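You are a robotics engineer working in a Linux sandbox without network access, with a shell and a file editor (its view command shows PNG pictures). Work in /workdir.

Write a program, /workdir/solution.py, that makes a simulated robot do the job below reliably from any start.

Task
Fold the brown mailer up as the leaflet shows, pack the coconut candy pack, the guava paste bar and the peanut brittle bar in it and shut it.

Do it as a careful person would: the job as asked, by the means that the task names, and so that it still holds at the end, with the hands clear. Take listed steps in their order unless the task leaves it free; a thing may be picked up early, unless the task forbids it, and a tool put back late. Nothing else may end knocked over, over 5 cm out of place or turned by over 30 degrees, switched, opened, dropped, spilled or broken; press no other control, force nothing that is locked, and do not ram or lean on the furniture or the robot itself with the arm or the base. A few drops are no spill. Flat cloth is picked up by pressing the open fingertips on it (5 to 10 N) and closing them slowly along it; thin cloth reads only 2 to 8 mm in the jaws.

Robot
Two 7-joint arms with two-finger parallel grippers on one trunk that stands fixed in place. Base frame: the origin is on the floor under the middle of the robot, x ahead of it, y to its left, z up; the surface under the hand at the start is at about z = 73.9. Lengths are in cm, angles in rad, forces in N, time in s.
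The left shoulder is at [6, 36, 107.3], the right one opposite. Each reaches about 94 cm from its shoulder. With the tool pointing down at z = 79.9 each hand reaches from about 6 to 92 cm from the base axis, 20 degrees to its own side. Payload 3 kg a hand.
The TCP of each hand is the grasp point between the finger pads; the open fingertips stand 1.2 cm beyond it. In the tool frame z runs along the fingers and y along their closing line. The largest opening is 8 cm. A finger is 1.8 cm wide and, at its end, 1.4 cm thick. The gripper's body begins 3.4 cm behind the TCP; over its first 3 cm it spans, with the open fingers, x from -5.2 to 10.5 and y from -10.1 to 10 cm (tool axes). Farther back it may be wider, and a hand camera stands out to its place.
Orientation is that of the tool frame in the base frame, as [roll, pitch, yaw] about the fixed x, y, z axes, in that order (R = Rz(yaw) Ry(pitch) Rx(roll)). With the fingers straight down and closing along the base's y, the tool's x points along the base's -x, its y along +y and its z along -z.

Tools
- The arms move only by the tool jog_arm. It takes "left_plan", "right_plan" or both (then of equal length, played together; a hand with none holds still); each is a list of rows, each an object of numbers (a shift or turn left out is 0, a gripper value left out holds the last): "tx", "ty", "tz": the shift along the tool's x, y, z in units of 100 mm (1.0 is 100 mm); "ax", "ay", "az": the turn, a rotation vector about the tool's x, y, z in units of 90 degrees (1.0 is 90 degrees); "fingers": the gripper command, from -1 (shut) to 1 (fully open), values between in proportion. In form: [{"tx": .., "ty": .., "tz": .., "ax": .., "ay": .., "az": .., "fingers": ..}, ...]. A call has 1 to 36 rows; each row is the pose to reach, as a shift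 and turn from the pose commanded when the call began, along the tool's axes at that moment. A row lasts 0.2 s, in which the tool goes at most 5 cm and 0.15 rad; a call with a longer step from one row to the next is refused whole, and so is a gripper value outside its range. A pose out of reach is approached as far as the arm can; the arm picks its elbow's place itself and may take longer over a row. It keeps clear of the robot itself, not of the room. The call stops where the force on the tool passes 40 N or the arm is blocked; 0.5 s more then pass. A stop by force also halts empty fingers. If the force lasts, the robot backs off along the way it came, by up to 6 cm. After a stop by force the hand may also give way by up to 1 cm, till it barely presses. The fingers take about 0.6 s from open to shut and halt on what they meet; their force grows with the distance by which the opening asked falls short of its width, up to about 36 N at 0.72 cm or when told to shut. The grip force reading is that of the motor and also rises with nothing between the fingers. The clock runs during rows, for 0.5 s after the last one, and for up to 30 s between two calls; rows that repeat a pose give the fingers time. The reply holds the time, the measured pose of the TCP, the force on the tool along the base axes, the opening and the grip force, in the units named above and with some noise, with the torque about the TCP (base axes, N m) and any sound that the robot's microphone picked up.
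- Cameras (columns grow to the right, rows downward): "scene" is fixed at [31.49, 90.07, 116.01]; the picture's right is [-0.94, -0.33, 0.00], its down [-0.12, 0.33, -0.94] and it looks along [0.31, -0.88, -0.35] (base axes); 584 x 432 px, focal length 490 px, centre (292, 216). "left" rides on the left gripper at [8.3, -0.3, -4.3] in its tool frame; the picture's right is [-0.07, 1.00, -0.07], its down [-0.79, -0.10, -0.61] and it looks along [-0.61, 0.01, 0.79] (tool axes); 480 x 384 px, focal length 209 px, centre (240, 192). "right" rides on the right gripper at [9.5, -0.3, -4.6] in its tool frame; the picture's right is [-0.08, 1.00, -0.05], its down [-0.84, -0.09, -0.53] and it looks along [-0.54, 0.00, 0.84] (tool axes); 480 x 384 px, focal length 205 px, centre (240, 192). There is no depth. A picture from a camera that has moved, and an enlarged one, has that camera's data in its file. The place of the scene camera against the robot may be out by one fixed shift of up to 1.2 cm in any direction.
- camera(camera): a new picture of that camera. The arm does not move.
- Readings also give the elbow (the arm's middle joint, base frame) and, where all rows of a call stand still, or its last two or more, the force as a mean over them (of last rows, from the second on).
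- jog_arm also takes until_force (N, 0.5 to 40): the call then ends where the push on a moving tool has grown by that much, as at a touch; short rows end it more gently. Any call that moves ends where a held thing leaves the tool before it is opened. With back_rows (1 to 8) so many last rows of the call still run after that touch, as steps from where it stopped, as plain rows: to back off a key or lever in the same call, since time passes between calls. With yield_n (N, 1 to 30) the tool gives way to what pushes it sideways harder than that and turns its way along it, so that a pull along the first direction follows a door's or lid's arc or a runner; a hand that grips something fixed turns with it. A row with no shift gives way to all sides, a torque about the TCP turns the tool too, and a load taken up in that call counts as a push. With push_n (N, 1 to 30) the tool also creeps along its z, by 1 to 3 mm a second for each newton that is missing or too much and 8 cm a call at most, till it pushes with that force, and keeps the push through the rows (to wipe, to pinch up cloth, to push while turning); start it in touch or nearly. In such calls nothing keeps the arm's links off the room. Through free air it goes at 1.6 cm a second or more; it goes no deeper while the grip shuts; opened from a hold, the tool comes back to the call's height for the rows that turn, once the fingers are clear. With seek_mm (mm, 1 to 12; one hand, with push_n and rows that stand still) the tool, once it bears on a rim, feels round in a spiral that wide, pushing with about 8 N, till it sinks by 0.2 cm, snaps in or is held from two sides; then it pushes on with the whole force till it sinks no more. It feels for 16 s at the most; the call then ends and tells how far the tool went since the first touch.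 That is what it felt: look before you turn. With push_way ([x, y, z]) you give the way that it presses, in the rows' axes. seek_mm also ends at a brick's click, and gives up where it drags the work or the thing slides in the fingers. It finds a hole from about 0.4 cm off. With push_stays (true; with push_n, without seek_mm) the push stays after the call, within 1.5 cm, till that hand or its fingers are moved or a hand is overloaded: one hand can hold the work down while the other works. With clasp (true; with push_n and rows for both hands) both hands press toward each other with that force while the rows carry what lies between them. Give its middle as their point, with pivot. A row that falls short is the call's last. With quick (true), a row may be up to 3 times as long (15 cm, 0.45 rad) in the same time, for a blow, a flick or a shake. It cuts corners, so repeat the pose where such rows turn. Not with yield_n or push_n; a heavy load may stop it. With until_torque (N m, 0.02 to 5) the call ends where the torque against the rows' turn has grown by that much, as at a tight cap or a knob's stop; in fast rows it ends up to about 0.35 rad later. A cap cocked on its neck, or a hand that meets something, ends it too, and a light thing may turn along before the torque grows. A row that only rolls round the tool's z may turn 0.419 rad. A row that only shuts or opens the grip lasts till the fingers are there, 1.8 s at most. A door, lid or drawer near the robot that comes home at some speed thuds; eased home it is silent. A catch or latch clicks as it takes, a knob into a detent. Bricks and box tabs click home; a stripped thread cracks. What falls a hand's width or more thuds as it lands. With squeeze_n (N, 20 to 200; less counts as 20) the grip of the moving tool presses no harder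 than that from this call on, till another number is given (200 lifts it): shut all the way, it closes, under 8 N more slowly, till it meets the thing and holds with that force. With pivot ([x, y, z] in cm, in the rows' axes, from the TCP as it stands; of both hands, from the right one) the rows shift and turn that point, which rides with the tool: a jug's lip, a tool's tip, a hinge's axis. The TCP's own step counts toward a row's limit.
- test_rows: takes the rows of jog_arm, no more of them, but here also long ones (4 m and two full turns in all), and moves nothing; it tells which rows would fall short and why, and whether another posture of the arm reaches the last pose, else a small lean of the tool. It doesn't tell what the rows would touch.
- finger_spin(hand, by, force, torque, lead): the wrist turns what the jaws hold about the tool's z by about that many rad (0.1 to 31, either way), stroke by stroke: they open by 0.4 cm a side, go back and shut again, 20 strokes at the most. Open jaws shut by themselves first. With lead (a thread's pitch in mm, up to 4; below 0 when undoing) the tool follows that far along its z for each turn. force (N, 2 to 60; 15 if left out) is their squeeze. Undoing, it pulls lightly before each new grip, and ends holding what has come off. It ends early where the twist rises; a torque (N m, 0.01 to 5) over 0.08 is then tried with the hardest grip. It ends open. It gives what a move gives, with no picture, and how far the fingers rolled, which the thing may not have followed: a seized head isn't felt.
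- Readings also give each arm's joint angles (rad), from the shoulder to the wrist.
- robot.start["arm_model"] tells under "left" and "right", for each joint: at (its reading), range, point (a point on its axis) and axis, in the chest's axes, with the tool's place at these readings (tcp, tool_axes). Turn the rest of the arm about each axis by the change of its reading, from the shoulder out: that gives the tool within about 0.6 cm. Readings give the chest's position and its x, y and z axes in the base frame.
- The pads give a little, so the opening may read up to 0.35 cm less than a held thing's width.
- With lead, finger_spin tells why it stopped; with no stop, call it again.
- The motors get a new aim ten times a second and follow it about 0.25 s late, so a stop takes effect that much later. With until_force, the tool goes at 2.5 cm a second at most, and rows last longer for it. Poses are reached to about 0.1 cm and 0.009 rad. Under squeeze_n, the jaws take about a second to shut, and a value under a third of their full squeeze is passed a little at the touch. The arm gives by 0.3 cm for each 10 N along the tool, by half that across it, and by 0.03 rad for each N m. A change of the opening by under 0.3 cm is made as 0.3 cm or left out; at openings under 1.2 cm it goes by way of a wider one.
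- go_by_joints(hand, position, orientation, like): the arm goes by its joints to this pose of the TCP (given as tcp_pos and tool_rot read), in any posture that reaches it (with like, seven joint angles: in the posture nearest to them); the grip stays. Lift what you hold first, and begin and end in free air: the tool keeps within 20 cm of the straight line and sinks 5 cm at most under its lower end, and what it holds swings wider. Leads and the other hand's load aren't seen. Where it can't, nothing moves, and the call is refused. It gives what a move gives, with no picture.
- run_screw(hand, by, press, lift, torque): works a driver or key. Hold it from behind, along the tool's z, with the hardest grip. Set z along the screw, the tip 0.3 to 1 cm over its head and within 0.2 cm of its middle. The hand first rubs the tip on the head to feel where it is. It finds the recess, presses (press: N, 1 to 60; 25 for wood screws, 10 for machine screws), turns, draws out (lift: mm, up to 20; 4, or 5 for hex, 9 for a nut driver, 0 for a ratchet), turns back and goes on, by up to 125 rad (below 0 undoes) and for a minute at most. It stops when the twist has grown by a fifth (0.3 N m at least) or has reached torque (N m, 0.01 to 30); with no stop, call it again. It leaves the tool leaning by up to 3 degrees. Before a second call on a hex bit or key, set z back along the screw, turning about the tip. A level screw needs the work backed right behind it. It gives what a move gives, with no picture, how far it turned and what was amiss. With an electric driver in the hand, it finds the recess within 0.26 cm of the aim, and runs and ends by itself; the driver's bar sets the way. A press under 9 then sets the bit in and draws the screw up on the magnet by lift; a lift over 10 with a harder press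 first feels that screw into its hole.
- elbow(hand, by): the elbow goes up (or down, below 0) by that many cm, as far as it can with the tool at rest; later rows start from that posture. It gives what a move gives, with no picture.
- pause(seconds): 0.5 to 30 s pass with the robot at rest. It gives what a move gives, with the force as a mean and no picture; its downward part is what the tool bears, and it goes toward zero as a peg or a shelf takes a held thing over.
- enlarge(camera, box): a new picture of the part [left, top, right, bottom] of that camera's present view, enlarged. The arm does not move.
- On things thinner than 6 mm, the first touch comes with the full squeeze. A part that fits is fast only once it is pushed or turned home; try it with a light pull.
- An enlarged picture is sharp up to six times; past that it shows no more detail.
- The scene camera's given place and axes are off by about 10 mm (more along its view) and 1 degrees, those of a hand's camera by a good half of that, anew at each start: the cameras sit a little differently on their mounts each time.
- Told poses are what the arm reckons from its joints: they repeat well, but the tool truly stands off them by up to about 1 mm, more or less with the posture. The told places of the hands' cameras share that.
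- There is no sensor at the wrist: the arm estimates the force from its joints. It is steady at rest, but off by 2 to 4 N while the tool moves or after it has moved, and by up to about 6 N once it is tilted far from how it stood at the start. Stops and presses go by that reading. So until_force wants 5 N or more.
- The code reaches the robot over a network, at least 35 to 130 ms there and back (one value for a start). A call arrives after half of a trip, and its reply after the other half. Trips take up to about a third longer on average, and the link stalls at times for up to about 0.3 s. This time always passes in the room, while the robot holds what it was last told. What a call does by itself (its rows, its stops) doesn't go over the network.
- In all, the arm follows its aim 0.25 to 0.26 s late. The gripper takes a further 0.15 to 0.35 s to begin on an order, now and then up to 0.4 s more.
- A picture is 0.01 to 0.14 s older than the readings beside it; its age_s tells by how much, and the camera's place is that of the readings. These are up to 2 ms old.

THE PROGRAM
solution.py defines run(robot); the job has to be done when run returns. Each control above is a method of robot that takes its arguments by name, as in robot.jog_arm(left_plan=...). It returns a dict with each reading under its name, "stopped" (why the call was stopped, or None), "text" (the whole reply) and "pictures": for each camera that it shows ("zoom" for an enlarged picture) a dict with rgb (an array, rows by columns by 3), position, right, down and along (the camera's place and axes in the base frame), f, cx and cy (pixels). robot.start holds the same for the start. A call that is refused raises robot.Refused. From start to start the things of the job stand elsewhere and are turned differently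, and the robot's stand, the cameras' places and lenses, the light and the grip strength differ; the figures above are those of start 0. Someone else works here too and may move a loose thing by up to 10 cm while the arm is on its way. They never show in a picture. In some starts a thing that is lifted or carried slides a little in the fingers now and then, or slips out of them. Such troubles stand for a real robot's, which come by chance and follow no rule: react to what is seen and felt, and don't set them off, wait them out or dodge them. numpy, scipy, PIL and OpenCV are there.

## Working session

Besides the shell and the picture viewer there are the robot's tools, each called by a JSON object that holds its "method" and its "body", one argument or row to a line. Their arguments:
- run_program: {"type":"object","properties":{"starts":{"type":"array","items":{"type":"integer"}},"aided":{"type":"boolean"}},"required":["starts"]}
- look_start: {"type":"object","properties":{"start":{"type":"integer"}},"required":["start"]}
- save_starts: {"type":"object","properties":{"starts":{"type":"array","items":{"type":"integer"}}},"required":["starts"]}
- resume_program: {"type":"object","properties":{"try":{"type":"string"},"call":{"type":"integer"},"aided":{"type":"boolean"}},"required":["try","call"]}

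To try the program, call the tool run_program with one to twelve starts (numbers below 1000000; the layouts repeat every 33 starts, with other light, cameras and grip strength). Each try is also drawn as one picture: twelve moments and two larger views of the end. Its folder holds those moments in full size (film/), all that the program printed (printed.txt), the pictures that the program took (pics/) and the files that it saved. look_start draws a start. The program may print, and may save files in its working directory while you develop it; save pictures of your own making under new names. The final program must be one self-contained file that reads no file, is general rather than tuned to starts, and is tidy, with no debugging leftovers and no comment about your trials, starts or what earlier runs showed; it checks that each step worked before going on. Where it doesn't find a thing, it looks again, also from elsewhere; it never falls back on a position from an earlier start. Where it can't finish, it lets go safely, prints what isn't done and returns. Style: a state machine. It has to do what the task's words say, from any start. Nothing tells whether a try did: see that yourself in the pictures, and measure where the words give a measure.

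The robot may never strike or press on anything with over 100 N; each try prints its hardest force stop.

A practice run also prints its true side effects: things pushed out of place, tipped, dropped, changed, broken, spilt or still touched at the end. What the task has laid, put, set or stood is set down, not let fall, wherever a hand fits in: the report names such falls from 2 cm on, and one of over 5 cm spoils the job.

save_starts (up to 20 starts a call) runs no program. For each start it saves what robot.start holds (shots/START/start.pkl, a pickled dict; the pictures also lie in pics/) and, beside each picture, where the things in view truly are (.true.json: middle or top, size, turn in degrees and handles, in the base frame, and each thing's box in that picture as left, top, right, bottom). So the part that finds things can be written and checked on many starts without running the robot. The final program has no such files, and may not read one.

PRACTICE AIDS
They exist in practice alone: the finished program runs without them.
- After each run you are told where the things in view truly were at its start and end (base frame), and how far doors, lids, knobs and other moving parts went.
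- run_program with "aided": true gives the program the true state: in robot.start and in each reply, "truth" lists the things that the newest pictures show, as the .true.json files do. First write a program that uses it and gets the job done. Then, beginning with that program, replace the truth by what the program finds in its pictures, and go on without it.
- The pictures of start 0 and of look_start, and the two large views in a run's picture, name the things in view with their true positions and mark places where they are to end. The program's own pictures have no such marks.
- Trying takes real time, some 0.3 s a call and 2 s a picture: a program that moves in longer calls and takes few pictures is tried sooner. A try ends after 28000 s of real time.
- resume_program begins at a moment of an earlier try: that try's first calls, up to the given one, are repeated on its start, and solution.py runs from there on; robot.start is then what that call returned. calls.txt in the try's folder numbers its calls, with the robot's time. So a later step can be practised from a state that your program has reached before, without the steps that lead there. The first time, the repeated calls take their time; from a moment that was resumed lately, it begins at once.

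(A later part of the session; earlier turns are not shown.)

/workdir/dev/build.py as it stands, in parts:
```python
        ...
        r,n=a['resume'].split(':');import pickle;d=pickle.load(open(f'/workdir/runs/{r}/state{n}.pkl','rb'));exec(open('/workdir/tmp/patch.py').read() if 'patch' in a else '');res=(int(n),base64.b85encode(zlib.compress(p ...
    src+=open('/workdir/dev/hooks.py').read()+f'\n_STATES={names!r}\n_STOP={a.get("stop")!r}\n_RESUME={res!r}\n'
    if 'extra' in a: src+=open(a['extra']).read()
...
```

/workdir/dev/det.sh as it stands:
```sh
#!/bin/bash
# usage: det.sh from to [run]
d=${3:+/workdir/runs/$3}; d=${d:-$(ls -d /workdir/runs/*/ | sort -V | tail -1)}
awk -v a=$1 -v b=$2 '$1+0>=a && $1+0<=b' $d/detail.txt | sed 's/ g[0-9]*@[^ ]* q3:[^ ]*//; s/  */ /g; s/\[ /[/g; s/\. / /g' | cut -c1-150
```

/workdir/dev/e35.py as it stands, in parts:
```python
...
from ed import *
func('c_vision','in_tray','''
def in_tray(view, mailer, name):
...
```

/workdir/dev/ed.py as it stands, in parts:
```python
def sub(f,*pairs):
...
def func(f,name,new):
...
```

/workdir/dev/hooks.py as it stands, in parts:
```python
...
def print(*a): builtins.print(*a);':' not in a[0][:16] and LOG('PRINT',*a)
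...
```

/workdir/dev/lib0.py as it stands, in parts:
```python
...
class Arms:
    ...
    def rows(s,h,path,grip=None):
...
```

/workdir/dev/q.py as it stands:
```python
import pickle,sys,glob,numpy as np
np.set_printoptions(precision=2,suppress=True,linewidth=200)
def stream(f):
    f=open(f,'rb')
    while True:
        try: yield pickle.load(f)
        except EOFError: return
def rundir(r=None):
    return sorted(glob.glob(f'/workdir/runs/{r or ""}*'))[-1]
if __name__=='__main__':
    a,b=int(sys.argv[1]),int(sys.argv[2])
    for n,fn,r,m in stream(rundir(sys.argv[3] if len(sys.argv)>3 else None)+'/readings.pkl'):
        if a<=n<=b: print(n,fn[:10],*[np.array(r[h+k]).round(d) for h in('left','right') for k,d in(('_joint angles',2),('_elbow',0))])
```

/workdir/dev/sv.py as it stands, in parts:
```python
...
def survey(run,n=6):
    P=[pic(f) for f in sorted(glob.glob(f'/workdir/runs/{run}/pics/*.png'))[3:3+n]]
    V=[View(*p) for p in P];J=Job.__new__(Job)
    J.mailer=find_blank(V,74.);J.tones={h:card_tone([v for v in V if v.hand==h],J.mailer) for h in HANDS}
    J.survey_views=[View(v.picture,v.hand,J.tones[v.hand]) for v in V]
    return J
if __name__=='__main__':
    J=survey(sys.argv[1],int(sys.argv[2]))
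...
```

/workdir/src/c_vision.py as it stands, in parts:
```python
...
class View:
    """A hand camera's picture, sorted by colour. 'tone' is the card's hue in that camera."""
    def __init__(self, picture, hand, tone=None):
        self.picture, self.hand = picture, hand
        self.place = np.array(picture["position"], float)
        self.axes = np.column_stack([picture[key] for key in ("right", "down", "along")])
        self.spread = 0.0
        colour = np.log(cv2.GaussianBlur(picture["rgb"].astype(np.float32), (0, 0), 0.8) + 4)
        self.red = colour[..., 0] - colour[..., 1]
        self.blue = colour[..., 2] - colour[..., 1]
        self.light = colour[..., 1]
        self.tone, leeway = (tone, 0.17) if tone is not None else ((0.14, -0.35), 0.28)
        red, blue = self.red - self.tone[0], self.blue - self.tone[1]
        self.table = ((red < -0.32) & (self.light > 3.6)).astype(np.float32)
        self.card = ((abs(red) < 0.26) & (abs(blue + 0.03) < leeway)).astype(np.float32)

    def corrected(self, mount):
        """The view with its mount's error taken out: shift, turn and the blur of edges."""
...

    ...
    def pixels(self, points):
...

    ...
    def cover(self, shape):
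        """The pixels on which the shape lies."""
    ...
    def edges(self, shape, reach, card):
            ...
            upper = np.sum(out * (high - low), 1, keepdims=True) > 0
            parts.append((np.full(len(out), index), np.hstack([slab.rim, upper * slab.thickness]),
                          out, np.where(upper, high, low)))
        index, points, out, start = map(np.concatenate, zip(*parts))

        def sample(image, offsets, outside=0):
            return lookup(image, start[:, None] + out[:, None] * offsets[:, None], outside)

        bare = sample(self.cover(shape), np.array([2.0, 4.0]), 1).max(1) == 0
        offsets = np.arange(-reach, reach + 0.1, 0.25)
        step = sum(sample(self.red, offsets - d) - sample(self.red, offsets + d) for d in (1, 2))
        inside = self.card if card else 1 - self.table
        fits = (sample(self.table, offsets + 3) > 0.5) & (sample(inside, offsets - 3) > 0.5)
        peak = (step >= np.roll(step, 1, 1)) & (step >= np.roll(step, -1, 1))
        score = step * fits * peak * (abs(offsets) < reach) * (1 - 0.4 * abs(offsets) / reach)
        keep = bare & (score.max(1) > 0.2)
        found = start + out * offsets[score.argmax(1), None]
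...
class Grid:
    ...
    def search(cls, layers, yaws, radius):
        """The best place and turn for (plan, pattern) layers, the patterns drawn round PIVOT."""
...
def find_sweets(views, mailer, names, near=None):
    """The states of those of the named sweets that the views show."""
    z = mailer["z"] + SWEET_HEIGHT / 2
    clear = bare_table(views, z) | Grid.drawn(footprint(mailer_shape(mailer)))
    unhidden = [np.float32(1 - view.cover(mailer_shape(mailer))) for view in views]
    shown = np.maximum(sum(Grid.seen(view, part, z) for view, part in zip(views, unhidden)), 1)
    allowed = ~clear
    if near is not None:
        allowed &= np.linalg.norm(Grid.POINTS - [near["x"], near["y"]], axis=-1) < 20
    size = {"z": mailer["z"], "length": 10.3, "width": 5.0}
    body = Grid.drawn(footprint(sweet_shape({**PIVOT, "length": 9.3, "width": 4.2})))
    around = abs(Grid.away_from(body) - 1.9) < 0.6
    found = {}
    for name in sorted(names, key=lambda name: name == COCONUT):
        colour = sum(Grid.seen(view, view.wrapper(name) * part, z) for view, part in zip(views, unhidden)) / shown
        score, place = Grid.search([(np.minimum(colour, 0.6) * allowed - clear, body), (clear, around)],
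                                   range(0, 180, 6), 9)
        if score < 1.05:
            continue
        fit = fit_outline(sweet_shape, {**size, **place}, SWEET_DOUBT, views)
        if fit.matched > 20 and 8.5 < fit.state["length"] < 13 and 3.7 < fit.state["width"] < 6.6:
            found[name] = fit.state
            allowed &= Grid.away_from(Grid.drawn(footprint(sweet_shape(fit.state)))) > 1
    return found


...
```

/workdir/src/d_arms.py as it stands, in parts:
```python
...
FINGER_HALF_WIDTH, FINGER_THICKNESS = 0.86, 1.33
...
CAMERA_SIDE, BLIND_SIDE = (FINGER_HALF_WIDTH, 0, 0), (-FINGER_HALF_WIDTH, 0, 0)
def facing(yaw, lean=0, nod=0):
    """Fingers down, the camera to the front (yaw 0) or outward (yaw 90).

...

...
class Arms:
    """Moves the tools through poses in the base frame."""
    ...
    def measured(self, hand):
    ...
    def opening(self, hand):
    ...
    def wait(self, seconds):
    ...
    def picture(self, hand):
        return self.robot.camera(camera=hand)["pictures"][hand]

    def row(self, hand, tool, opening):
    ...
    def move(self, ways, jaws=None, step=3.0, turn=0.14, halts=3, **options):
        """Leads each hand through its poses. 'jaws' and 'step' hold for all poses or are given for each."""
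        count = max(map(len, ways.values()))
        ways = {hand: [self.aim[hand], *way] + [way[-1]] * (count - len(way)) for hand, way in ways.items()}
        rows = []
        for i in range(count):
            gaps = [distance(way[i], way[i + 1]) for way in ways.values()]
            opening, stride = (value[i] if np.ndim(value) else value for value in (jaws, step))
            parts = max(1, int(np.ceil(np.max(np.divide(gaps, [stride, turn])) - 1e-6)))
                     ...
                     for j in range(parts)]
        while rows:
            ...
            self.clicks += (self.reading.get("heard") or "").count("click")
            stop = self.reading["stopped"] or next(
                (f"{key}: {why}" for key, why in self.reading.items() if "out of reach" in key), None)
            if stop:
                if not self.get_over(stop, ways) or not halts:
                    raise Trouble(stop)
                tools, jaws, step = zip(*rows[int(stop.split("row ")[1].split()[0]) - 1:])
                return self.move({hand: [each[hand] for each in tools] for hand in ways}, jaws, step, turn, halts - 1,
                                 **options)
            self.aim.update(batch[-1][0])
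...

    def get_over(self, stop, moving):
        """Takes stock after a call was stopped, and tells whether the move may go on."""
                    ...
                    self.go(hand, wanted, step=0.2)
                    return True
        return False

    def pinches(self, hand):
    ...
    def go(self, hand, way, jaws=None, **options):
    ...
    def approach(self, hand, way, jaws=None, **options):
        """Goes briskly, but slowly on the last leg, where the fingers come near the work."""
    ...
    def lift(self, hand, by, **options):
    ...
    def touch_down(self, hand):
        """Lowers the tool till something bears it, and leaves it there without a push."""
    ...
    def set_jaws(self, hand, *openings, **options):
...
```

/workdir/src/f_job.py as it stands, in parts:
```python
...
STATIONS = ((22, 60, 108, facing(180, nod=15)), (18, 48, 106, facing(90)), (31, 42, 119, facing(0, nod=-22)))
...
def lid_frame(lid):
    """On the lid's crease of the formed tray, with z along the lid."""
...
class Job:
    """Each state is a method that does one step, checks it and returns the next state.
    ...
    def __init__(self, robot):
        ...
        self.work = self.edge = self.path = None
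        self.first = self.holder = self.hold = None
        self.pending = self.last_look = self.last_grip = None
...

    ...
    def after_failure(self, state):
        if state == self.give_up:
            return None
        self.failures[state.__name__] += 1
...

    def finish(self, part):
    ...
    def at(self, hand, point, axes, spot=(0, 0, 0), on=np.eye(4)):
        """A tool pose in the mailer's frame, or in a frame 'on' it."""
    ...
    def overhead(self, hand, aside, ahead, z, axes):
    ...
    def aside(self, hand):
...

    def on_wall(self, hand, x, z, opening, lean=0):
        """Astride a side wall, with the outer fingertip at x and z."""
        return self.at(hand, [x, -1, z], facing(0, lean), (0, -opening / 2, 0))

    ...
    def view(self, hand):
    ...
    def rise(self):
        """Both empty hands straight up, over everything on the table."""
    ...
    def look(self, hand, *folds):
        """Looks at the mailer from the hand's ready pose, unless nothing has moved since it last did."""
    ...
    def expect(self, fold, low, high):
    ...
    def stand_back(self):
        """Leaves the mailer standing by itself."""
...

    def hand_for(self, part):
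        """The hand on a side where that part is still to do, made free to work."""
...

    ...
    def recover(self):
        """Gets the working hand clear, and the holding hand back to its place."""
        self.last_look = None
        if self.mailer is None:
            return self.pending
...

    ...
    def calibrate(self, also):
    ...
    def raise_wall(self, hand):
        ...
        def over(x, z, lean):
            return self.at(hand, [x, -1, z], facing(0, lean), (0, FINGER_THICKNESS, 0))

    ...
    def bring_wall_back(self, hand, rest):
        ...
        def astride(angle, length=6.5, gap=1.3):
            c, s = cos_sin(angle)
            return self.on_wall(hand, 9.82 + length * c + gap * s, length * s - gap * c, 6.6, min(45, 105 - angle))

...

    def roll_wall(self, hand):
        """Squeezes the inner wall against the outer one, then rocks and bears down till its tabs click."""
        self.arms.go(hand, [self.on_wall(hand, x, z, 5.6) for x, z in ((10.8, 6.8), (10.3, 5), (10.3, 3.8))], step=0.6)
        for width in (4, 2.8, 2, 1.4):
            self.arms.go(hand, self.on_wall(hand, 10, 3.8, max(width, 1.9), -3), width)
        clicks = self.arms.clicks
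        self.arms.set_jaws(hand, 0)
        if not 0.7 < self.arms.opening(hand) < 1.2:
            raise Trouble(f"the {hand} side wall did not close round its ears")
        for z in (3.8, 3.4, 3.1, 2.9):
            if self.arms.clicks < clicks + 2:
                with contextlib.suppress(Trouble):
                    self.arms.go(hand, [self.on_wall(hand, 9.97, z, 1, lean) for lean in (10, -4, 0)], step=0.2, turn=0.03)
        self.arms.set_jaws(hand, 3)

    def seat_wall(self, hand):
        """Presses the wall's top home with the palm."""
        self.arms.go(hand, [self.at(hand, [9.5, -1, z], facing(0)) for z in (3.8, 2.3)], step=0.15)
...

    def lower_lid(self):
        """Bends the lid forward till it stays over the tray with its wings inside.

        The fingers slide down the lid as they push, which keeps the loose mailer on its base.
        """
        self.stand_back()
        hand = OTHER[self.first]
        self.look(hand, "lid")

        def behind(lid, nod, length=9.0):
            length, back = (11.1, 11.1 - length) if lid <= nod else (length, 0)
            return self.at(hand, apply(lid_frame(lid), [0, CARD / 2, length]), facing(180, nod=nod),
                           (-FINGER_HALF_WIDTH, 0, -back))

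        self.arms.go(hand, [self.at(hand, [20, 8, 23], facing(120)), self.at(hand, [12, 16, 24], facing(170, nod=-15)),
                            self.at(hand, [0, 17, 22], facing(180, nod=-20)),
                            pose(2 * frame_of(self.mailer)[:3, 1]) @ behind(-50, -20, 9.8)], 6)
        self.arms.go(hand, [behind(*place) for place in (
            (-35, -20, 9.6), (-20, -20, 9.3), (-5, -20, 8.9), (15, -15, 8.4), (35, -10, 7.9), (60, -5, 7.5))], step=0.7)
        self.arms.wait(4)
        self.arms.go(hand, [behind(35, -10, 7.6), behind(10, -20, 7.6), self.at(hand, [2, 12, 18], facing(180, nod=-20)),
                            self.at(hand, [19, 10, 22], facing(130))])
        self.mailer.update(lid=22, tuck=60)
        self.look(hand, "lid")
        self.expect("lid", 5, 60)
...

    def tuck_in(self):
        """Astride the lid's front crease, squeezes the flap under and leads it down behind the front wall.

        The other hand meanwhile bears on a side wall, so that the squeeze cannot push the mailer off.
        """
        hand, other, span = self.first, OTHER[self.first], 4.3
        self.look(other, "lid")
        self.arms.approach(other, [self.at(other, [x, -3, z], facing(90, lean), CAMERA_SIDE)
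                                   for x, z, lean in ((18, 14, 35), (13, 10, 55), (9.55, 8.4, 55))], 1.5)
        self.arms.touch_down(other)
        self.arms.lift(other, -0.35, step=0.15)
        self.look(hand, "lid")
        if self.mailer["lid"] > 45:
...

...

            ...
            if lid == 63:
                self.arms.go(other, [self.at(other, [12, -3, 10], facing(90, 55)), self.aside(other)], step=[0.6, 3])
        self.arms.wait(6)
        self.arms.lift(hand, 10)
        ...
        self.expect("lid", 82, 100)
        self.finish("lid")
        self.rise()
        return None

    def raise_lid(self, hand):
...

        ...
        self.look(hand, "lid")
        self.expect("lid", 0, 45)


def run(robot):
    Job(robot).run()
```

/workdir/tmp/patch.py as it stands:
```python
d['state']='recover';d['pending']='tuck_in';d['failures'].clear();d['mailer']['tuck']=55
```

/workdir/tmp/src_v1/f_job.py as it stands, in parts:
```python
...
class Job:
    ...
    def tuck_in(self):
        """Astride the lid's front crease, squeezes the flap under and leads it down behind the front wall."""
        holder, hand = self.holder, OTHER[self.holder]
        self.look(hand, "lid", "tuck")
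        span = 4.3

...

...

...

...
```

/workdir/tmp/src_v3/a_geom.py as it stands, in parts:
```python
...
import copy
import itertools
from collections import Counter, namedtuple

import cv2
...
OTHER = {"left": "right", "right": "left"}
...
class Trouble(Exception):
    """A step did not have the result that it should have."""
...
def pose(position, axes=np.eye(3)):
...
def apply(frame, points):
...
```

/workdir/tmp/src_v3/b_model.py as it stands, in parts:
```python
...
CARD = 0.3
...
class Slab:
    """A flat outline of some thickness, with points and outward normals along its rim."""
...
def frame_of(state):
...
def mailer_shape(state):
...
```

{"method": "resume_program", "body": {
  "try": "101_start62",
  "call": 200,
  "aided": true
}}

```text
start 62: the program ran to its end; ended at 1006 s after 275 calls; force stops 0; side effects: none; picture: runs/105_start62/film.png
truly, at the start (base frame, cm): brown mailer middle [54.1, -3.7, 75.0], turned 22.0 degrees; coconut candy pack middle [51.2, -33.4, 75.7]; brown mailer inside top [54.0, -3.4, 75.1], turned 22.0 degrees; guava paste bar middle [50.8, -43.3, 75.7], turned 84.0 degrees; peanut brittle bar middle [39.0, 43.9, 75.6], turned 153.0 degrees; brown mailer right back ear middle [61.7, 9.4, 75.0], turned to 0.0 degrees (shut 90.0, open 0.0); brown mailer right lid wing middle [57.7, 17.8, 75.0], turned to 0.0 degrees (shut 90.0, open 0.0); brown mailer right wall top middle [70.5, 3.0, 75.0], turned to 0.0 degrees (shut 90.0, open 0.0); brown mailer right outer wall middle [66.7, 1.5, 75.0], turned to -0.0 degrees (shut 90.0, open 0.0); brown mailer right inner wall middle [74.2, 4.6, 75.0], turned to 0.0 degrees (shut 90.0, open 0.0); brown mailer back wall middle [50.5, 5.0, 75.0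], turned to -0.0 degrees (shut 90.0, open 0.0); brown mailer lid middle [47.0, 13.5, 75.0], turned to -0.0 degrees (shut 90.0, open 0.0); brown mailer right front ear middle [68.8, -7.7, 75.0], turned to -0.0 degrees (shut 90.0, open 0.0); leaflet middle [84.2, 33.2, 88.1], turned -96.0 degrees; brown mailer tuck flap middle [43.6, 21.7, 75.0], turned to -0.0 degrees (shut 90.0, open 0.0); brown mailer left front ear middle [46.6, -16.9, 75.0], turned to -0.0 degrees (shut 90.0, open 0.0)
truly, at the end (base frame, cm): brown mailer left wall top middle [38.7, 8.1, 82.5], turned to 88.3 degrees (shut 90.0, open 0.0); brown mailer left lid wing middle [38.8, 7.0, 79.5], turned to 96.2 degrees (shut 90.0, open 0.0); brown mailer left outer wall middle [38.7, 8.4, 78.8], turned to 89.6 degrees (shut 90.0, open 0.0); brown mailer left inner wall middle [38.7, 7.7, 78.8], turned to 91.2 degrees (shut 90.0, open 0.0); brown mailer lid middle [38.6, -1.4, 82.3], turned to 90.6 degrees (shut 90.0, open 0.0); brown mailer right wall top middle [38.5, -10.9, 82.5], turned to 88.1 degrees (shut 90.0, open 0.0); brown mailer front wall middle [32.9, -1.4, 78.7], turned to 89.3 degrees (shut 90.0, open 0.0); brown mailer right outer wall middle [38.5, -11.3, 78.8], turned to 89.6 degrees (shut 90.0, open 0.0); brown mailer right lid wing middle [38.7, -9.8, 79.5], turned to 96.1 degrees (shut 90.0, open 0.0); brown mailer right inner wall middle [38.5, -10.6, 78.8], turned to 91.4 degrees (shut 90.0, open 0.0); brown mailer back wall middle [44.2, -1.5, 78.7], turned to 91.0 degrees (shut 90.0, open 0.0)
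truly, parts that move: brown mailer right back ear turns from 90 (shut) to 0 (open) degrees: 0 at the start, 0 to 90.7 on the way, 89.6 at the end; brown mailer right lid wing turns from 90 (shut) to 0 (open) degrees: 0 at the start, 0 to 163.7 on the way, 96.1 at the end; brown mailer right wall top turns from 90 (shut) to 0 (open) degrees: 0 at the start, 0 to 89.4 on the way, 88.1 at the end; brown mailer right outer wall turns from 90 (shut) to 0 (open) degrees: -0 at the start, -0 to 90.4 on the way, 89.6 at the end; brown mailer right inner wall turns from 90 (shut) to 0 (open) degrees: 0 at the start, 0 to 116.4 on the way, 91.4 at the end; brown mailer back wall turns from 90 (shut) to 0 (open) degrees: -0 at the start, -0 to 91 on the way, 91 at the end; brown mailer lid turns from 90 (shut) to 0 (open) degrees: -0 at the start, -85.6 to 90.6 on the way, 90.6 at the end; brown mailer right front ear turns from 90 (shut) to 0 (open) degrees: -0 at the start, -0 to 91.9 on the way, 89.5 at the end
fold_wall: test
fold_wall: the left side wall did not close round its ears
tuck_in: right hand out of reach, approached as far as the arm can: row 11 (row 11: joint 3, 4 at its end (1 is at the shoulder); short by 2.5 cm and 0.122 rad)
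The mailer is packed and shut.
```

```bash
cd /workdir && bash dev/brief.sh 1 | cut -c1-700 | head -40
```

```text
== /workdir/runs/105_start62/
fold_wall#187 
   TROUBLE 192 _fw test FW=89 LBE=90 LFE=87 RBE=87 RFE=86 RIW=64 ROW=52 RWT=49
 recover#192 fold_wall#196 (b83 rw51) 
0 7 right hand would fall short: row 7 (row 7: the arm would meet the other arm; short by 0.4 cm and 0.035 rad; another posture of the arm reaches the las
0 14 right hand would fall short: row 14 (row 14: the arm would meet the other arm; short by 0.3 cm and 0.035 rad; another posture of the arm reaches the l
-4 7 every row is in reach
-4 14 every row is in reach
-8 7 every row is in reach
-8 14 every row is in reach
4 7 right hand would fall short: row 6, 7 (row 6: the arm would meet the other arm; short by 0.4 cm and 0.035 rad; another posture of the arm reaches the
4 14 right hand would fall short: row 12, 13, 14 (row 12: the arm would meet the other arm; short by 0.4 cm and 0.052 rad; another posture of the arm reach
right hand would fall short: row 7, 12, 13, 14, 15, 16, 17, 18, 19, 20 (row 7: the arm would meet the other arm; short by 1.0 cm and 0.0 rad; no clear
   ! 200 _bb {'right hand out of reach, approached as far as the arm can': 'row 12 (row 12: the arm would meet the other arm; short by 0.4 cm and 0.035 rad)'}
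   ! 206 roll_wall {'stopped': 'stopped in row 1 (right hand): the held thing left the tool; the commanded pose is now the measured one'}
 click (b87 rw89|BW88 RWT88) fold_wall#218 (b87 lw1|RBE90 RIW91 ROW90) 
   TROUBLE 239 _fw>fold_wall>roll_wall the left side wall did not close round its ears LFE=90 LIW=90 LOW=90 LWT=79
 recover#239 fold_wall#245 (b87 lw52|LWT57) 
0 7 every row is in reach
0 14 every row is in reach
-4 7 every row is in reach
-4 14 every row is in reach
-8 7 every row is in reach
-8 14 every row is in reach
4 7 every row is in reach
4 14 every row is in reach
every row is in reach
 click (b88 lw88|BW89 FW90 LFE90 LIW91 LWT88) tip_lid_back#264 (l-48|lid-48) pack_sweet#274 (l-48|TF60) (l-52|lid-51) pack_sweet#294 (l-53) (l-51) pack_sweet#312 (l-53) (l-53) take_front#330 (l-53) fold_wing#335 (l-52 lw2) (l-50 lw94|LLW97) fold_wing#355 (l-49 rw1) (l-51 rw94|RLW96) lower_lid#380 (l-50) 
   fit#390r 27 0.14 [-0.03 -5.06 -0.0 0.3] -> [0.02 -4.49 -0.0 0.6] lid=51 | BW=91 lid=6 TF=62
 tuck_in#390 (l8) 
   ! 407 tuck_in {'right hand out of reach, approached as far as the arm can': 'row 11 (row 11: joint 3, 4 at its end (1 is at the shoulder); short by 2.5 cm and 0.122 rad)'}
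   TROUBLE 407 tuck_in>go>move right hand out of reach, approached as far as the arm can: row 11 (row 11: joint 3, 4 at its end (1 is at the shoulder); short by 2.5 cm and 0.122 rad) lid=62 TF=107
 recover#407 tuck_in#416 (l36) (l28|lid27 TF67) (l90 t88|lid91 TF89) 
PRINT The mailer is packed and shut.
work [ 44  -2 -90] [ 34.87  -3.5  -90.  ] left
 END#444 t1006 real1335
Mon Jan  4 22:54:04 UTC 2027
```

```bash
cd /workdir && bash dev/det.sh 200 215 | cut -c1-120;  bash dev/det.sh 229 239 | cut -c1-120; bash dev/det.sh 384 389 | cut -c1-120;  bash dev/det.sh 401 407 | cut -c1-120; python3 dev/q.py 401 407 105 | sed -n '1p;$p'; grep "heard" runs/105*/log.txt
```

```text
200 _bb lF[0 0 1] R[7.4 -1 7.5]F[-1 1 1]w6.61 RBE=89 RFE=89 ROW=85 [-0.00 -0.03 -0.0 0.2 t1]
201 _bb lF[0 0 2] R[7 -1 7.3]F[1 2 -1]w6.61 ROW=88 [-0.00 -0.03 0.1 0.2 t1]
202 roll_wall lF[1 -1 1] R[7.4 -1 3.8]F[0 1 1]w6.61 BW=85 RIW=83 ROW=85 [0.04 -0.05 -0.0 0.1 t1]
203 roll_wall lF[1 -1 1] R[8 -1 3.7]F[-1 1 0]w4.03 RBE=90 RIW=88 ROW=90 RWT=58 [-0.01 -0.05 -0.0 0.2 t1]
204 roll_wall lF[1 -1 1] R[8.6 -1 3.7]F[-1 1 1]w2.81 RIW=91 RWT=66 [-0.05 -0.05 -0.0 0.2 t1]
205 roll_wall lF[-1 0 2] R[9 -1 3.7]F[0 0 0]w1.83 RIW=97 RWT=72 [-0.06 -0.05 -0.0 0.2 t1]
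206 roll_wall lF[1 -1 2] R[9.2 -1 3.7]F[-2 0 1]w1.36 RIW=105 RWT=70 [-0.15 -0.05 0.1 0.2 t1]
207 roll_wall lF[1 -1 2] R[9.2 -1 3.7]F[0 0 1]w1.39 [-0.25 -0.05 0.1 0.2 t1]
208 roll_wall lF[-3 -1 0] R[9.1 -0.9 3.7]F[2 2 3]w0.93 RIW=113 RWT=67 [-0.37 0.02 -0.0 0.3]
209 roll_wall lF[3 -1 3] R[9.4 -0.9 3.8]F[-4 -2 0]w0.9 RIW=116 RWT=63 [-0.11 -0.03 0.1 0.1 t1]
210 roll_wall lF[3 -1 0] R[9.3 -0.9 3.7]F[-5 -1 3]w0.93 RIW=109 RWT=71 [-0.17 0.03 -0.0 0.2]
211 roll_wall lF[3 0 1] R[9.3 -0.9 3.6]F[-1 -5 19]w0.93 RIW=105 RWT=76 [-0.18 0.05 -0.0 0.2]
212 roll_wall lF[3 0 0] R[9.3 -0.9 3.5]F[-1 -5 14]w0.93 BW=87 RIW=99 RWT=81 [-0.18 0.05 -0.0 0.2]
213 roll_wall lF[1 -1 1] R[9.3 -0.9 3.5]F[-1 -1 2]w3.04 [-0.25 -0.05 -0.0 0.2 t1]
214 seat_wall lF[0 0 -2] R[9.4 -0.9 3.2]F[1 -5 22]w3.04 RIW=91 RWT=89 [-0.26 -0.07 -0.0 0.2]
215 seat_wall lF[-1 -1 0] rF[1 -5 22] [-0.26 -0.05 -0.0 0.2]
229 raise_wall L[-23.4 -3.7 3.8]F[0 -1 -1]w0.0 R[6.7 -5.7 5.2]F[0 2 4]w0.29 LIW=8 LOW=14 LWT=8 [-0.00 0.08 0.1 -0.4 t1]
230 raise_wall L[-6.5 -1.1 8.8]F[-1 -1 2]w0.0 rF[-1 -1 0] LFE=90 LIW=11 LOW=90 LWT=68 [-0.01 -0.00 -0.0 -0.3]
231 raise_wall L[-6.6 -1.1 8.6]F[-1 -1 2]w2.0 rF[1 -2 0] LWT=73 [0.01 -0.03 -0.0 -0.4]
232 raise_wall L[-7.5 -1.1 8.6]F[-1 0 1]w3.97 rF[1 -2 0] LIW=9 LWT=74 [0.01 -0.05 -0.0 -0.1]
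233 raise_wall L[-8.3 -1.1 8.6]F[0 -1 2]w5.57 rF[0 -2 1] LOW=88 LWT=78 [-0.02 -0.05 -0.0 -0.1]
234 roll_wall L[-7.4 -1.1 3.8]F[1 0 2]w5.57 rF[-1 -2 -1] LIW=31 LOW=90 LWT=100 [-0.02 -0.04 -0.0 -0.1]
235 roll_wall L[-8 -1 3.7]F[-1 0 1]w4.03 rF[1 -2 -1] LIW=44 [0.02 -0.04 -0.0 -0.2]
236 roll_wall L[-8.6 -1.1 3.7]F[0 1 0]w2.84 rF[1 -2 0] LIW=56 [0.02 -0.04 -0.0 -0.2]
237 roll_wall L[-8.9 -1 3.8]F[0 1 0]w2.2 rF[2 -2 0] LIW=70 LWT=93 [-0.02 -0.05 -0.0 -0.1]
238 roll_wall L[-9 -1 3.9]F[-1 0 3]w1.94 rF[2 -3 -1] LIW=82 LWT=84 [-0.01 -0.00 0.1 -0.3]
239 roll_wall L[-9.1 -1 3.9]F[-3 0 5]w1.71 rF[3 -3 -1] LIW=90 LWT=79 [0.01 -0.00 0.1 -0.4]
385 lower_lid lF[2 0 0] R[-0.1 16.5 13.2]F[1 1 2]w5.97 [-0.01 -0.01 -0.0 -0.1]
386 lower_lid lF[1 -1 0] R[-0.2 -0.1 12.1]F[0 1 17]w5.97 BW=91 lid=18 TF=68 [-0.01 -5.05 -0.0 0.3]
387 lower_lid lF[1 -1 0] rF[-1 0 13] lid=20 TF=67 [-0.01 -5.05 -0.0 0.3]
388 lower_lid lF[0 0 -1] R[19 10 21.9]F[-3 0 0]w5.97 lid=6 TF=62 [-0.05 -5.08 -0.0 0.3]
389 look lF[0 -1 -1] R[18.1 -3 21 ]F[-1 0 1]w7.97 [-0.02 -5.05 -0.0 0.2]
401 tuck_in L[-1 0.3 15.1]F[2 -1 0]w6.5 rF[0 1 10] lid=24 TF=84 [-0.04 0.05 -0.0 -0.1]
402 tuck_in L[-1 -0.1 14.2]F[1 -1 1]w5.86 rF[1 1 10] lid=30 TF=98 [-0.04 0.05 -0.0 -0.1]
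403 tuck_in L[-0.9 -0.6 13.2]F[1 -2 2]w5.1 rF[1 2 10] lid=37 TF=110 [-0.04 0.05 -0.0 -0.1]
404 tuck_in L[-0.9 -0.9 12.3]F[0 -2 4]w4.61 rF[0 1 10] BW=88 lid=46 TF=114 [-0.06 0.10 -0.0 -0.4]
405 tuck_in L[-0.9 -2.1 10 ]F[1 -1 3]w4.64 rF[0 1 10] BW=90 lid=61 [-0.06 0.18 -0.0 -0.5]
406 tuck_in L[-0.9 -2.9 9.8]F[1 3 3]w5.89 rF[0 1 11] FW=89 TF=107 [-0.06 0.20 -0.0 -0.5]
407 tuck_in lF[2 1 0] R[20 -2.8 17 ]F[-1 0 -1]w1.48 [-0.15 0.09 -0.0 -0.3]
401 tuck_in [ 2.67 -0.74 -1.85  2.16 -0.45  1.11 -0.46] [ 30.  40. 129.] [-1.14  1.04  1.04  2.92 -0.48 -0.15 -1.38] [ 25. -60. 120.]
407 tuck_in [ 2.71 -0.64 -1.82  2.5  -1.51  0.86  0.47] [ 28.  37. 131.] [-2.54  0.5   2.86  3.03  0.69  0.46 -1.57] [  0. -42. 139.]
   ! 212 roll_wall {'heard': 'click, click'}
   ! 258 roll_wall {'heard': 'click, click'}
```

```bash
cd /workdir && cat > tmp/e.py <<'EOF'
exec(open('/workdir/dev/ed.py').read())
sub('d_arms','''            stop = self.reading["stopped"] or next(
                (f"{key}: {why}" for key, why in self.reading.items() if "out of reach" in key), None)
            if stop:
                if not self.get_over(stop, ways) or not halts:
                    raise Trouble(stop)
                tools, jaws, step = zip(*rows[int(stop.split("row ")[1].split()[0]) - 1:])
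''','''            stop = self.reading["stopped"] or next(
                (f"{key}: {why}" for key, why in self.reading.items() if "out of reach" in key), None)
            if stop:
                number = re.search(r"row (\\d+)", stop)
                if not (self.get_over(stop, ways) and halts and number):
                    raise Trouble(stop)
                tools, jaws, step = zip(*(rows[int(number[1]) - ("out of reach" not in stop):] or rows[-1:]))
''','''                    return True
        return False
''','''                    return True
        return "out of reach" in stop
''')
sub('a_geom','import itertools\n','import itertools\nimport re\n')
func('f_job','roll_wall','''
    def roll_wall(self, hand):
        """Squeezes the inner wall against the outer one, then rocks and bears down till its tabs click."""
        self.arms.go(hand, [self.on_wall(hand, x, z, 5.6) for x, z in ((10.8, 6.8), (10.3, 5), (10.3, 3.8))], step=0.6)
        for width in (4, 2.8, 2, 1.4):
            self.arms.go(hand, self.on_wall(hand, 10, 3.8, max(width, 1.9), -3), width)
        clicks = self.arms.clicks
        self.arms.set_jaws(hand, 0)
        for z in (3.8, 3.3, 3, 2.8):
            if self.arms.clicks < clicks + 2:
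                with contextlib.suppress(Trouble):
                    self.arms.go(hand, [self.on_wall(hand, 9.97, z, 1, lean) for lean in (12, -4, 0)], step=0.2, turn=0.03)
        thickness = self.arms.opening(hand)
        self.arms.set_jaws(hand, 3)
        if not 0.7 < thickness < 1.2:
            raise Trouble(f"the {hand} side wall did not close round its ears")
''')
sub('f_job','''    def on_wall(self, hand, x, z, opening, lean=0):''','''    def on_wall(self, hand, x, z, opening, lean=0, nod=0):''',
'''facing(0, lean), (0, -opening / 2, 0))''','''facing(0, lean, nod), (0, -opening / 2, 0))''',
'''6.6, min(45, 105 - angle))''','''6.6, min(45, 105 - angle), -5)''',
'''facing(0, lean), (0, FINGER_THICKNESS, 0))''','''facing(0, lean, -4), (0, FINGER_THICKNESS, 0))''',
'''self.first = self.holder = self.hold = None''','''self.first = self.holder = self.hold = self.presser = None''',
'''        self.last_look = None
        if self.mailer is None''','''        self.last_look = self.presser = None
        if self.mailer is None''',
'''    def hand_for(self''','''    def on_wall_top(self, x, z, lean=55):
        return self.at(self.presser, [x, -3, z], facing(90, lean), CAMERA_SIDE)

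    def steady(self):
        """The nearer hand bears on a side wall, lest a push on the lid slide the mailer off. Gives the free hand."""
        if not self.presser:
            self.stand_back()
            self.presser = "left" if self.mailer["y"] > 0 else "right"
            self.look(self.presser, "lid")
            self.arms.approach(self.presser, [self.on_wall_top(*place) for place in ((18, 14, 35), (13, 10), (9.55, 8.4))],
                               1.5)
            self.arms.touch_down(self.presser)
            self.arms.lift(self.presser, -0.35, step=0.15)
        return OTHER[self.presser]

    def hand_for(self''',
'''        if state == self.give_up:
            return None''','''        if state in (self.give_up, self.get_clear):
            return None''',
'''        """Astride the lid's front crease, squeezes the flap under and leads it down behind the front wall.

        The other hand meanwhile bears on a side wall, so that the squeeze cannot push the mailer off.
        """
        hand, other, span = self.first, OTHER[self.first], 4.3
        self.look(other, "lid")
        self.arms.approach(other, [self.at(other, [x, -3, z], facing(90, lean), CAMERA_SIDE)
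                                   for x, z, lean in ((18, 14, 35), (13, 10, 55), (9.55, 8.4, 55))], 1.5)
        self.arms.touch_down(other)
        self.arms.lift(other, -0.35, step=0.15)
''','''        """Astride the lid's front crease, squeezes the flap under and leads it down behind the front wall."""
        hand, span = self.steady(), 4.3
''',
'''                self.arms.go(other, [self.at(other, [12, -3, 10], facing(90, 55)), self.aside(other)], step=[0.6, 3])
''','''                self.arms.go(self.presser, [self.on_wall_top(12, 10), self.on_wall_top(16, 14)], step=[0.6, 3])
''','''        self.finish("lid")
        self.rise()
        return None
''','''        self.finish("lid")
        return self.get_clear
''','''        self.expect("lid", 0, 45)
''','''        self.expect("lid", 0, 45)

    def get_clear(self):
        self.rise()
''')
func('f_job','lower_lid','''
    def lower_lid(self):
        """Bends the lid forward till it stays over the tray with its wings inside."""
        hand = self.steady()
        self.look(hand, "lid")

        def behind(lid, nod, length):
            length, back = (11.1, 11.1 - length) if lid <= nod else (length, 0)
            return self.at(hand, apply(lid_frame(lid), [4.5, CARD / 2, length]), facing(180, nod=nod),
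                           (-FINGER_HALF_WIDTH, 0, -back))

        self.arms.go(hand, [self.at(hand, [20, 8, 23], facing(120)), self.at(hand, [14, 16, 24], facing(170, nod=-15)),
                            self.at(hand, [4.5, 17, 22], facing(180, nod=-20)),
                            pose(2 * frame_of(self.mailer)[:3, 1]) @ behind(-50, -20, 9.8)], 4)
        self.arms.go(hand, [behind(*place) for place in (
            (-35, -20, 9.6), (-20, -20, 9.3), (-5, -20, 8.9), (15, -15, 8.4), (35, -10, 7.9), (60, -5, 7.5))], step=0.7)
        self.arms.wait(4 + 4 * self.failures["lower_lid"])
        self.mailer.update(lid=22, tuck=60)
        self.arms.go(hand, [behind(35, -10, 7.6), behind(10, -20, 7.6), self.at(hand, [6, 12, 18], facing(180, nod=-20)),
                            self.at(hand, [19, 10, 22], facing(130))])
        self.look(hand, "lid")
        self.expect("lid", 5, 60)
        return self.tuck_in
''')
EOF
python3 tmp/e.py
cat > tmp/t4.py <<'EOF'
__name__='x';exec(open('/workdir/dev/sv.py').read())
J=survey('100_start59')
try: J.calibrate({'z':1.5})
except Trouble: pass
v=J.survey_views[1].corrected(J.mounts['right']);p=v.pixels(np.array([21.7,-60.8,75.2]));print(p)
im=v.picture['rgb'][...,::-1];t=np.dstack([v.table*255]*3).astype(np.uint8)
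cv2.imwrite('/workdir/tmp/a.png',cv2.resize(np.vstack([im[290:],t[290:]]),None,fx=1.5,fy=1.5))
x,y=p.astype(int);print(v.red[y,x],v.blue[y,x],v.light[y,x],np.percentile(v.red[v.table>0],[5,50,95]),np.percentile(v.blue[v.table>0],[5,50,95]),v.tone)
EOF
python3 tmp/t4.py
```

```text
[417.83 347.98]
-0.30091262 -0.2487824 3.8418565 [-0.67 -0.54 -0.42] [-0.48 -0.39 -0.33] [ 0.1  -0.31]
```

View /workdir/tmp/a.png

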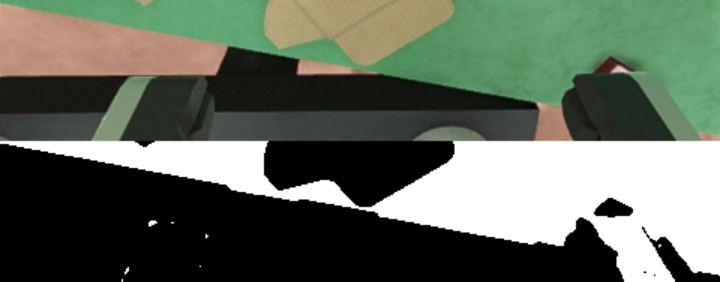

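```bash
cd /workdir && cat > tmp/e.py <<'EOF'
exec(open('/workdir/dev/ed.py').read())
sub('d_arms','''        return self.robot.camera(camera=hand)["pictures"][hand]
''','''        """A picture by the hand's camera, with the shape of the fingers that stand in its view."""
        outline = np.array([(-0.2, 1.5), (1.9, 1.5), (6.5, -3.4), (-0.2, -3.4)]) + [self.opening(hand) / 2, 0]
        frame = self.measured(hand) @ pose(-1.2 * X, np.column_stack([Y, Z, X]))
        fingers = [(frame, Slab(outline * [sign, 1], 2.4)) for sign in (-1, 1)]
        return {**self.robot.camera(camera=hand)["pictures"][hand], "fingers": fingers}
''')
sub('c_vision','''        self.table = ((red < -0.32) & (self.light > 3.6)).astype(np.float32)
        self.card = ((abs(red) < 0.26) & (abs(blue + 0.03) < leeway)).astype(np.float32)
''','''        self.open = np.float32(1 - self.cover(picture["fingers"]))
        self.table = self.open * ((red < -0.32) & (self.light > 3.6))
        self.card = self.open * ((abs(red) < 0.26) & (abs(blue + 0.03) < leeway))
''','''[np.float32(1 - view.cover(mailer_shape(mailer))) for view in views]''','''[view.open * (1 - view.cover(mailer_shape(mailer))) for view in views]''')
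sub('dev/sv.py','''    V=[View(*p) for p in P];J=Job.__new__(Job)
''','''    J=Job.__new__(Job)
    for i,(p,h) in enumerate(P):
        A=Arms.__new__(Arms);A.opening=lambda h:8;A.measured=lambda h:J.overhead(h,*STATIONS[i//2]);A.robot=type('R',(),{'camera':lambda s,camera:{'pictures':{h:p}}})();P[i]=A.picture(h),h
    V=[View(*p) for p in P]
''')
EOF
python3 tmp/e.py; python3 dev/sv.py 100_start59 6 2>&1 | sed 's/np.float64//g' | grep -v "^  "
cat > tmp/t4.py <<'EOF'
__name__='x';exec(open('/workdir/dev/sv.py').read())
ims=[]
for r in ('100_start59','100_start62','098_start5'):
    J=survey(r);row=[]
    for v in J.survey_views[:2]:
        im=v.picture['rgb'][...,::-1].copy();im[cv2.Canny(np.uint8(v.open*255),50,100)>0]=(0,0,255);row.append(im[220:])
    ims.append(np.hstack(row))
cv2.imwrite('/workdir/tmp/a.png',np.vstack(ims))
EOF
python3 tmp/t4.py
```

```text
fit 1229 0.9646781789638933 {'x': (54.3), 'y': (-10.7), 'yaw': (126.2), 'z': (74.4)}
search (np.float32(1.5363795), {'x': (21.5), 'y': (-61.0), 'yaw': 60.0})
fit 113 0.6277777777777778 {'z': (74.4), 'length': (10.2), 'width': (5.2), 'x': (21.7), 'y': (-61.1), 'yaw': (56.9)}
search (np.float32(1.600055), {'x': (48.5), 'y': (18.5), 'yaw': 132.0})
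fit 330 0.9939759036144579 {'z': (74.4), 'length': (10.5), 'width': (4.9), 'x': (48.5), 'y': (18.6), 'yaw': (136.1)}
search (np.float32(1.5927705), {'x': (46.5), 'y': (-53.0), 'yaw': 30.0})
fit 158 0.8777777777777778 {'z': (74.4), 'length': (10.4), 'width': (5.0), 'x': (46.6), 'y': (-52.7), 'yaw': (26.7)}
```

View /workdir/tmp/a.png

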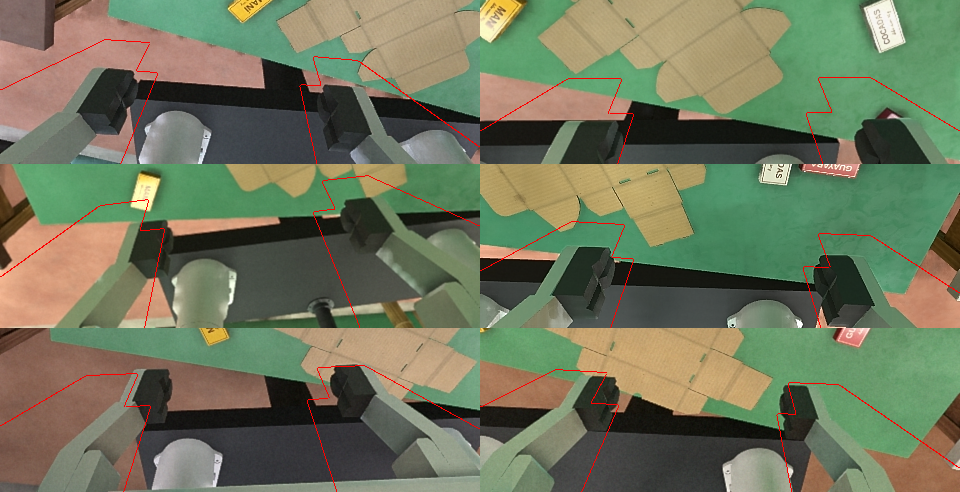

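```bash
cd /workdir && cat > tmp/e.py <<'EOF'
exec(open('/workdir/dev/ed.py').read())
sub('c_vision','bare = sample(self.cover(shape), np','bare = sample(self.cover(shape) + (1 - self.open), np')
EOF
python3 tmp/e.py; python3 dev/sv.py 100_start59 6 2>&1 | sed 's/np.float64//g' | grep  "^fit\|Err"; python3 dev/build.py
```

```text
fit 1190 0.99581589958159 {'x': (54.3), 'y': (-10.7), 'yaw': (126.2), 'z': (74.4)}
fit 113 0.9416666666666667 {'z': (74.4), 'length': (10.2), 'width': (5.2), 'x': (21.7), 'y': (-61.1), 'yaw': (56.8)}
fit 329 0.9939577039274925 {'z': (74.4), 'length': (10.5), 'width': (4.9), 'x': (48.5), 'y': (18.6), 'yaw': (136.1)}
fit 158 0.8777777777777778 {'z': (74.4), 'length': (10.4), 'width': (5.0), 'x': (46.6), 'y': (-52.7), 'yaw': (26.7)}
```

{"method": "run_program", "body": {
  "starts": [59,52],
  "aided": true
}}

```text
start 59: the program ran to its end; ended at 46 s after 27 calls; force stops 0; side effects: none; picture: runs/106_start59/film.png
truly, at the start (base frame, cm): brown mailer middle [54.3, -10.6, 74.5], turned 126.0 degrees; coconut candy pack middle [46.6, -52.5, 75.2]; brown mailer inside top [54.0, -10.9, 74.7], turned 126.0 degrees; guava paste bar middle [21.7, -60.8, 75.2], turned -123.0 degrees; peanut brittle bar middle [48.5, 18.6, 75.2], turned 136.0 degrees; leaflet middle [88.5, 5.0, 87.6], turned -97.0 degrees; brown mailer left lid wing middle [46.1, -30.9, 74.5], turned to 0.0 degrees (shut 90.0, open 0.0); brown mailer front wall middle [61.9, -5.1, 74.5], turned to 0.0 degrees (shut 90.0, open 0.0); brown mailer right front ear middle [54.7, 4.5, 74.5], turned to -0.0 degrees (shut 90.0, open 0.0); brown mailer left back ear middle [53.9, -25.8, 74.5], turned to 0.0 degrees (shut 90.0, open 0.0); brown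 mailer tuck flap middle [32.1, -26.9, 74.5], turned to -0.0 degrees (shut 90.0, open 0.0); brown mailer lid middle [39.2, -21.6, 74.5], turned to -0.0 degrees (shut 90.0, open 0.0); brown mailer left front ear middle [68.9, -14.9, 74.5], turned to -0.0 degrees (shut 90.0, open 0.0); brown mailer right outer wall middle [46.3, 0.3, 74.5], turned to -0.0 degrees (shut 90.0, open 0.0); brown mailer back wall middle [46.7, -16.2, 74.5], turned to -0.0 degrees (shut 90.0, open 0.0); brown mailer left wall top middle [64.7, -24.9, 74.5], turned to 0.0 degrees (shut 90.0, open 0.0)
truly, at the end (base frame, cm): brown mailer middle [54.3, -10.6, 74.5], turned 126.0 degrees; coconut candy pack middle [46.6, -52.5, 75.2]; brown mailer inside top [54.0, -10.9, 74.7], turned 126.0 degrees; guava paste bar middle [21.7, -60.8, 75.2], turned -123.0 degrees; peanut brittle bar middle [48.5, 18.6, 75.2], turned 136.0 degrees
truly, parts that move: brown mailer left lid wing turns from 90 (shut) to 0 (open) degrees: 0 at the start, 0 to 0 on the way, 0 at the end; brown mailer front wall turns from 90 (shut) to 0 (open) degrees: 0 at the start, 0 to 0 on the way, 0 at the end; brown mailer right front ear turns from 90 (shut) to 0 (open) degrees: -0 at the start, -0 to -0 on the way, -0 at the end; brown mailer left back ear turns from 90 (shut) to 0 (open) degrees: 0 at the start, 0 to 0 on the way, 0 at the end; brown mailer tuck flap turns from 90 (shut) to 0 (open) degrees: -0 at the start, -0 to -0 on the way, -0 at the end; brown mailer lid turns from 90 (shut) to 0 (open) degrees: -0 at the start, -0 to -0 on the way, -0 at the end; brown mailer left front ear turns from 90 (shut) to 0 (open) degrees: -0 at the start, -0 to -0 on the way, -0 at the end; brown mailer right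 outer wall turns from 90 (shut) to 0 (open) degrees: -0 at the start, -0 to -0 on the way, -0 at the end

start 52: the program ran to its end; ended at 46 s after 27 calls; force stops 0; side effects: none; picture: runs/106_start52/film.png
truly, at the start (base frame, cm): brown mailer middle [67.3, 6.6, 74.6], turned 120.0 degrees; coconut candy pack middle [81.1, -29.5, 75.3]; brown mailer inside top [66.9, 6.4, 74.8], turned 120.0 degrees; guava paste bar middle [55.6, -38.1, 75.4], turned 84.0 degrees; peanut brittle bar middle [55.6, 33.8, 75.2], turned -132.0 degrees; brown mailer right wall top middle [58.4, 21.9, 74.6], turned to 0.0 degrees (shut 90.0, open 0.0); brown mailer right outer wall middle [60.4, 18.4, 74.6], turned to -0.0 degrees (shut 90.0, open 0.0); brown mailer right back ear middle [53.2, 12.4, 74.6], turned to 0.0 degrees (shut 90.0, open 0.0); brown mailer right inner wall middle [56.4, 25.4, 74.6], turned to 0.0 degrees (shut 90.0, open 0.0); brown mailer left lid wing middle [57.0, -12.6, 74.6], turned to 0.0 degrees (shut 90.0, open 0.0); brown mailer right lid wing middle [45.4, 7.2, 74.6], turned to 0.0 degrees (shut 90.0, open 0.0); brown mailer right front ear middle [69.2, 21.7, 74.6], turned to -0.0 degrees (shut 90.0, open 0.0); brown mailer back wall middle [59.1, 1.9, 74.6], turned to -0.0 degrees (shut 90.0, open 0.0); brown mailer left back ear middle [65.3, -8.4, 74.6], turned to 0.0 degrees (shut 90.0, open 0.0); brown mailer tuck flap middle [43.5, -7.2, 74.6], turned to -0.0 degrees (shut 90.0, open 0.0); brown mailer lid middle [51.1, -2.7, 74.6], turned to -0.0 degrees (shut 90.0, open 0.0)
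truly, at the end (base frame, cm): brown mailer middle [67.3, 6.6, 74.6], turned 120.0 degrees; coconut candy pack middle [81.1, -29.5, 75.3]; brown mailer inside top [66.9, 6.4, 74.8], turned 120.0 degrees; guava paste bar middle [55.6, -38.1, 75.4], turned 84.0 degrees; peanut brittle bar middle [55.6, 33.8, 75.2], turned -132.0 degrees
truly, parts that move: brown mailer right wall top turns from 90 (shut) to 0 (open) degrees: 0 at the start, 0 to 0 on the way, 0 at the end; brown mailer right outer wall turns from 90 (shut) to 0 (open) degrees: -0 at the start, -0 to -0 on the way, -0 at the end; brown mailer right back ear turns from 90 (shut) to 0 (open) degrees: 0 at the start, 0 to 0 on the way, 0 at the end; brown mailer right inner wall turns from 90 (shut) to 0 (open) degrees: 0 at the start, 0 to 0 on the way, 0 at the end; brown mailer left lid wing turns from 90 (shut) to 0 (open) degrees: 0 at the start, 0 to 0 on the way, 0 at the end; brown mailer right lid wing turns from 90 (shut) to 0 (open) degrees: 0 at the start, 0 to 0 on the way, 0 at the end; brown mailer right front ear turns from 90 (shut) to 0 (open) degrees: -0 at the start, -0 to -0 on the way, -0 at the end; brown mailer back wall turns from 90 (shut) to 0 (open) degrees: -0 at the start, -0 to -0 on the way, -0 at the end
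```

```bash
cd /workdir && bash dev/brief.sh 2
```

```text
== /workdir/runs/106_start52/
survey#0 feel_table#10 plan_slide#24 
  File "solution.py", line 1253, in plan_slide
    views = [self.view(hand) for hand in HANDS]
             ~~~~~~~~~^^^^^^
  File "solution.py", line 1801, in view2
    v=view(hand);pickle.dump(dict(n=S.n,hand=hand,picture=v.picture,tone=v.tone,mount=J.mounts[hand],mailer=dict(J.mailer),sweets=copy.deepcopy(J.sweets),truth=S.T,fn=[f.name for f in traceback.extract_stack()[-6:-1]],tools={h:J.a
                 ~~~~~~~~~~~^^^^^^^^^^^^^^^^^^^^^^^^^^^^^^^^^^^^^^^^^^^^^^^^^^^^^^^^^^^^^^^^^^^^^^^^^^^^^^^^^^^^^^^^^^^^^^^^^^^^^^^^^^^^^^^^^^^^^^^^^^^^^^^^^^^^^^^^^^^^^^^^^^^^^^^^^^^^^^^^^^^^^^^^^
work [ 49   4 -98] [ 52.24   4.01 -98.  ] right
 END#27 t46 real42
== /workdir/runs/106_start59/
survey#0 feel_table#10 plan_slide#24 
  File "solution.py", line 1253, in plan_slide
    views = [self.view(hand) for hand in HANDS]
             ~~~~~~~~~^^^^^^
  File "solution.py", line 1801, in view2
    v=view(hand);pickle.dump(dict(n=S.n,hand=hand,picture=v.picture,tone=v.tone,mount=J.mounts[hand],mailer=dict(J.mailer),sweets=copy.deepcopy(J.sweets),truth=S.T,fn=[f.name for f in traceback.extract_stack()[-6:-1]],tools={h:J.a
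                 ~~~~~~~~~~~^^^^^^^^^^^^^^^^^^^^^^^^^^^^^^^^^^^^^^^^^^^^^^^^^^^^^^^^^^^^^^^^^^^^^^^^^^^^^^^^^^^^^^^^^^^^^^^^^^^^^^^^^^^^^^^^^^^^^^^^^^^^^^^^^^^^^^^^^^^^^^^^^^^^^^^^^^^^^^^^^^^^^^^^^
work [ 43  -2 -90] [ 40.78  -1.5  -90.  ] left
 END#27 t46 real43
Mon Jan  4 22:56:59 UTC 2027
```

```bash
cd /workdir && python3 - <<'EOF'
exec(open('/workdir/dev/ed.py').read())
sub('dev/hooks.py','picture=v.picture,',"picture={**v.picture,'fingers':[(f,__import__('types').SimpleNamespace(**vars(s))) for f,s in v.picture['fingers']]},")
EOF
python3 dev/build.py
```

```text
(no output)
```

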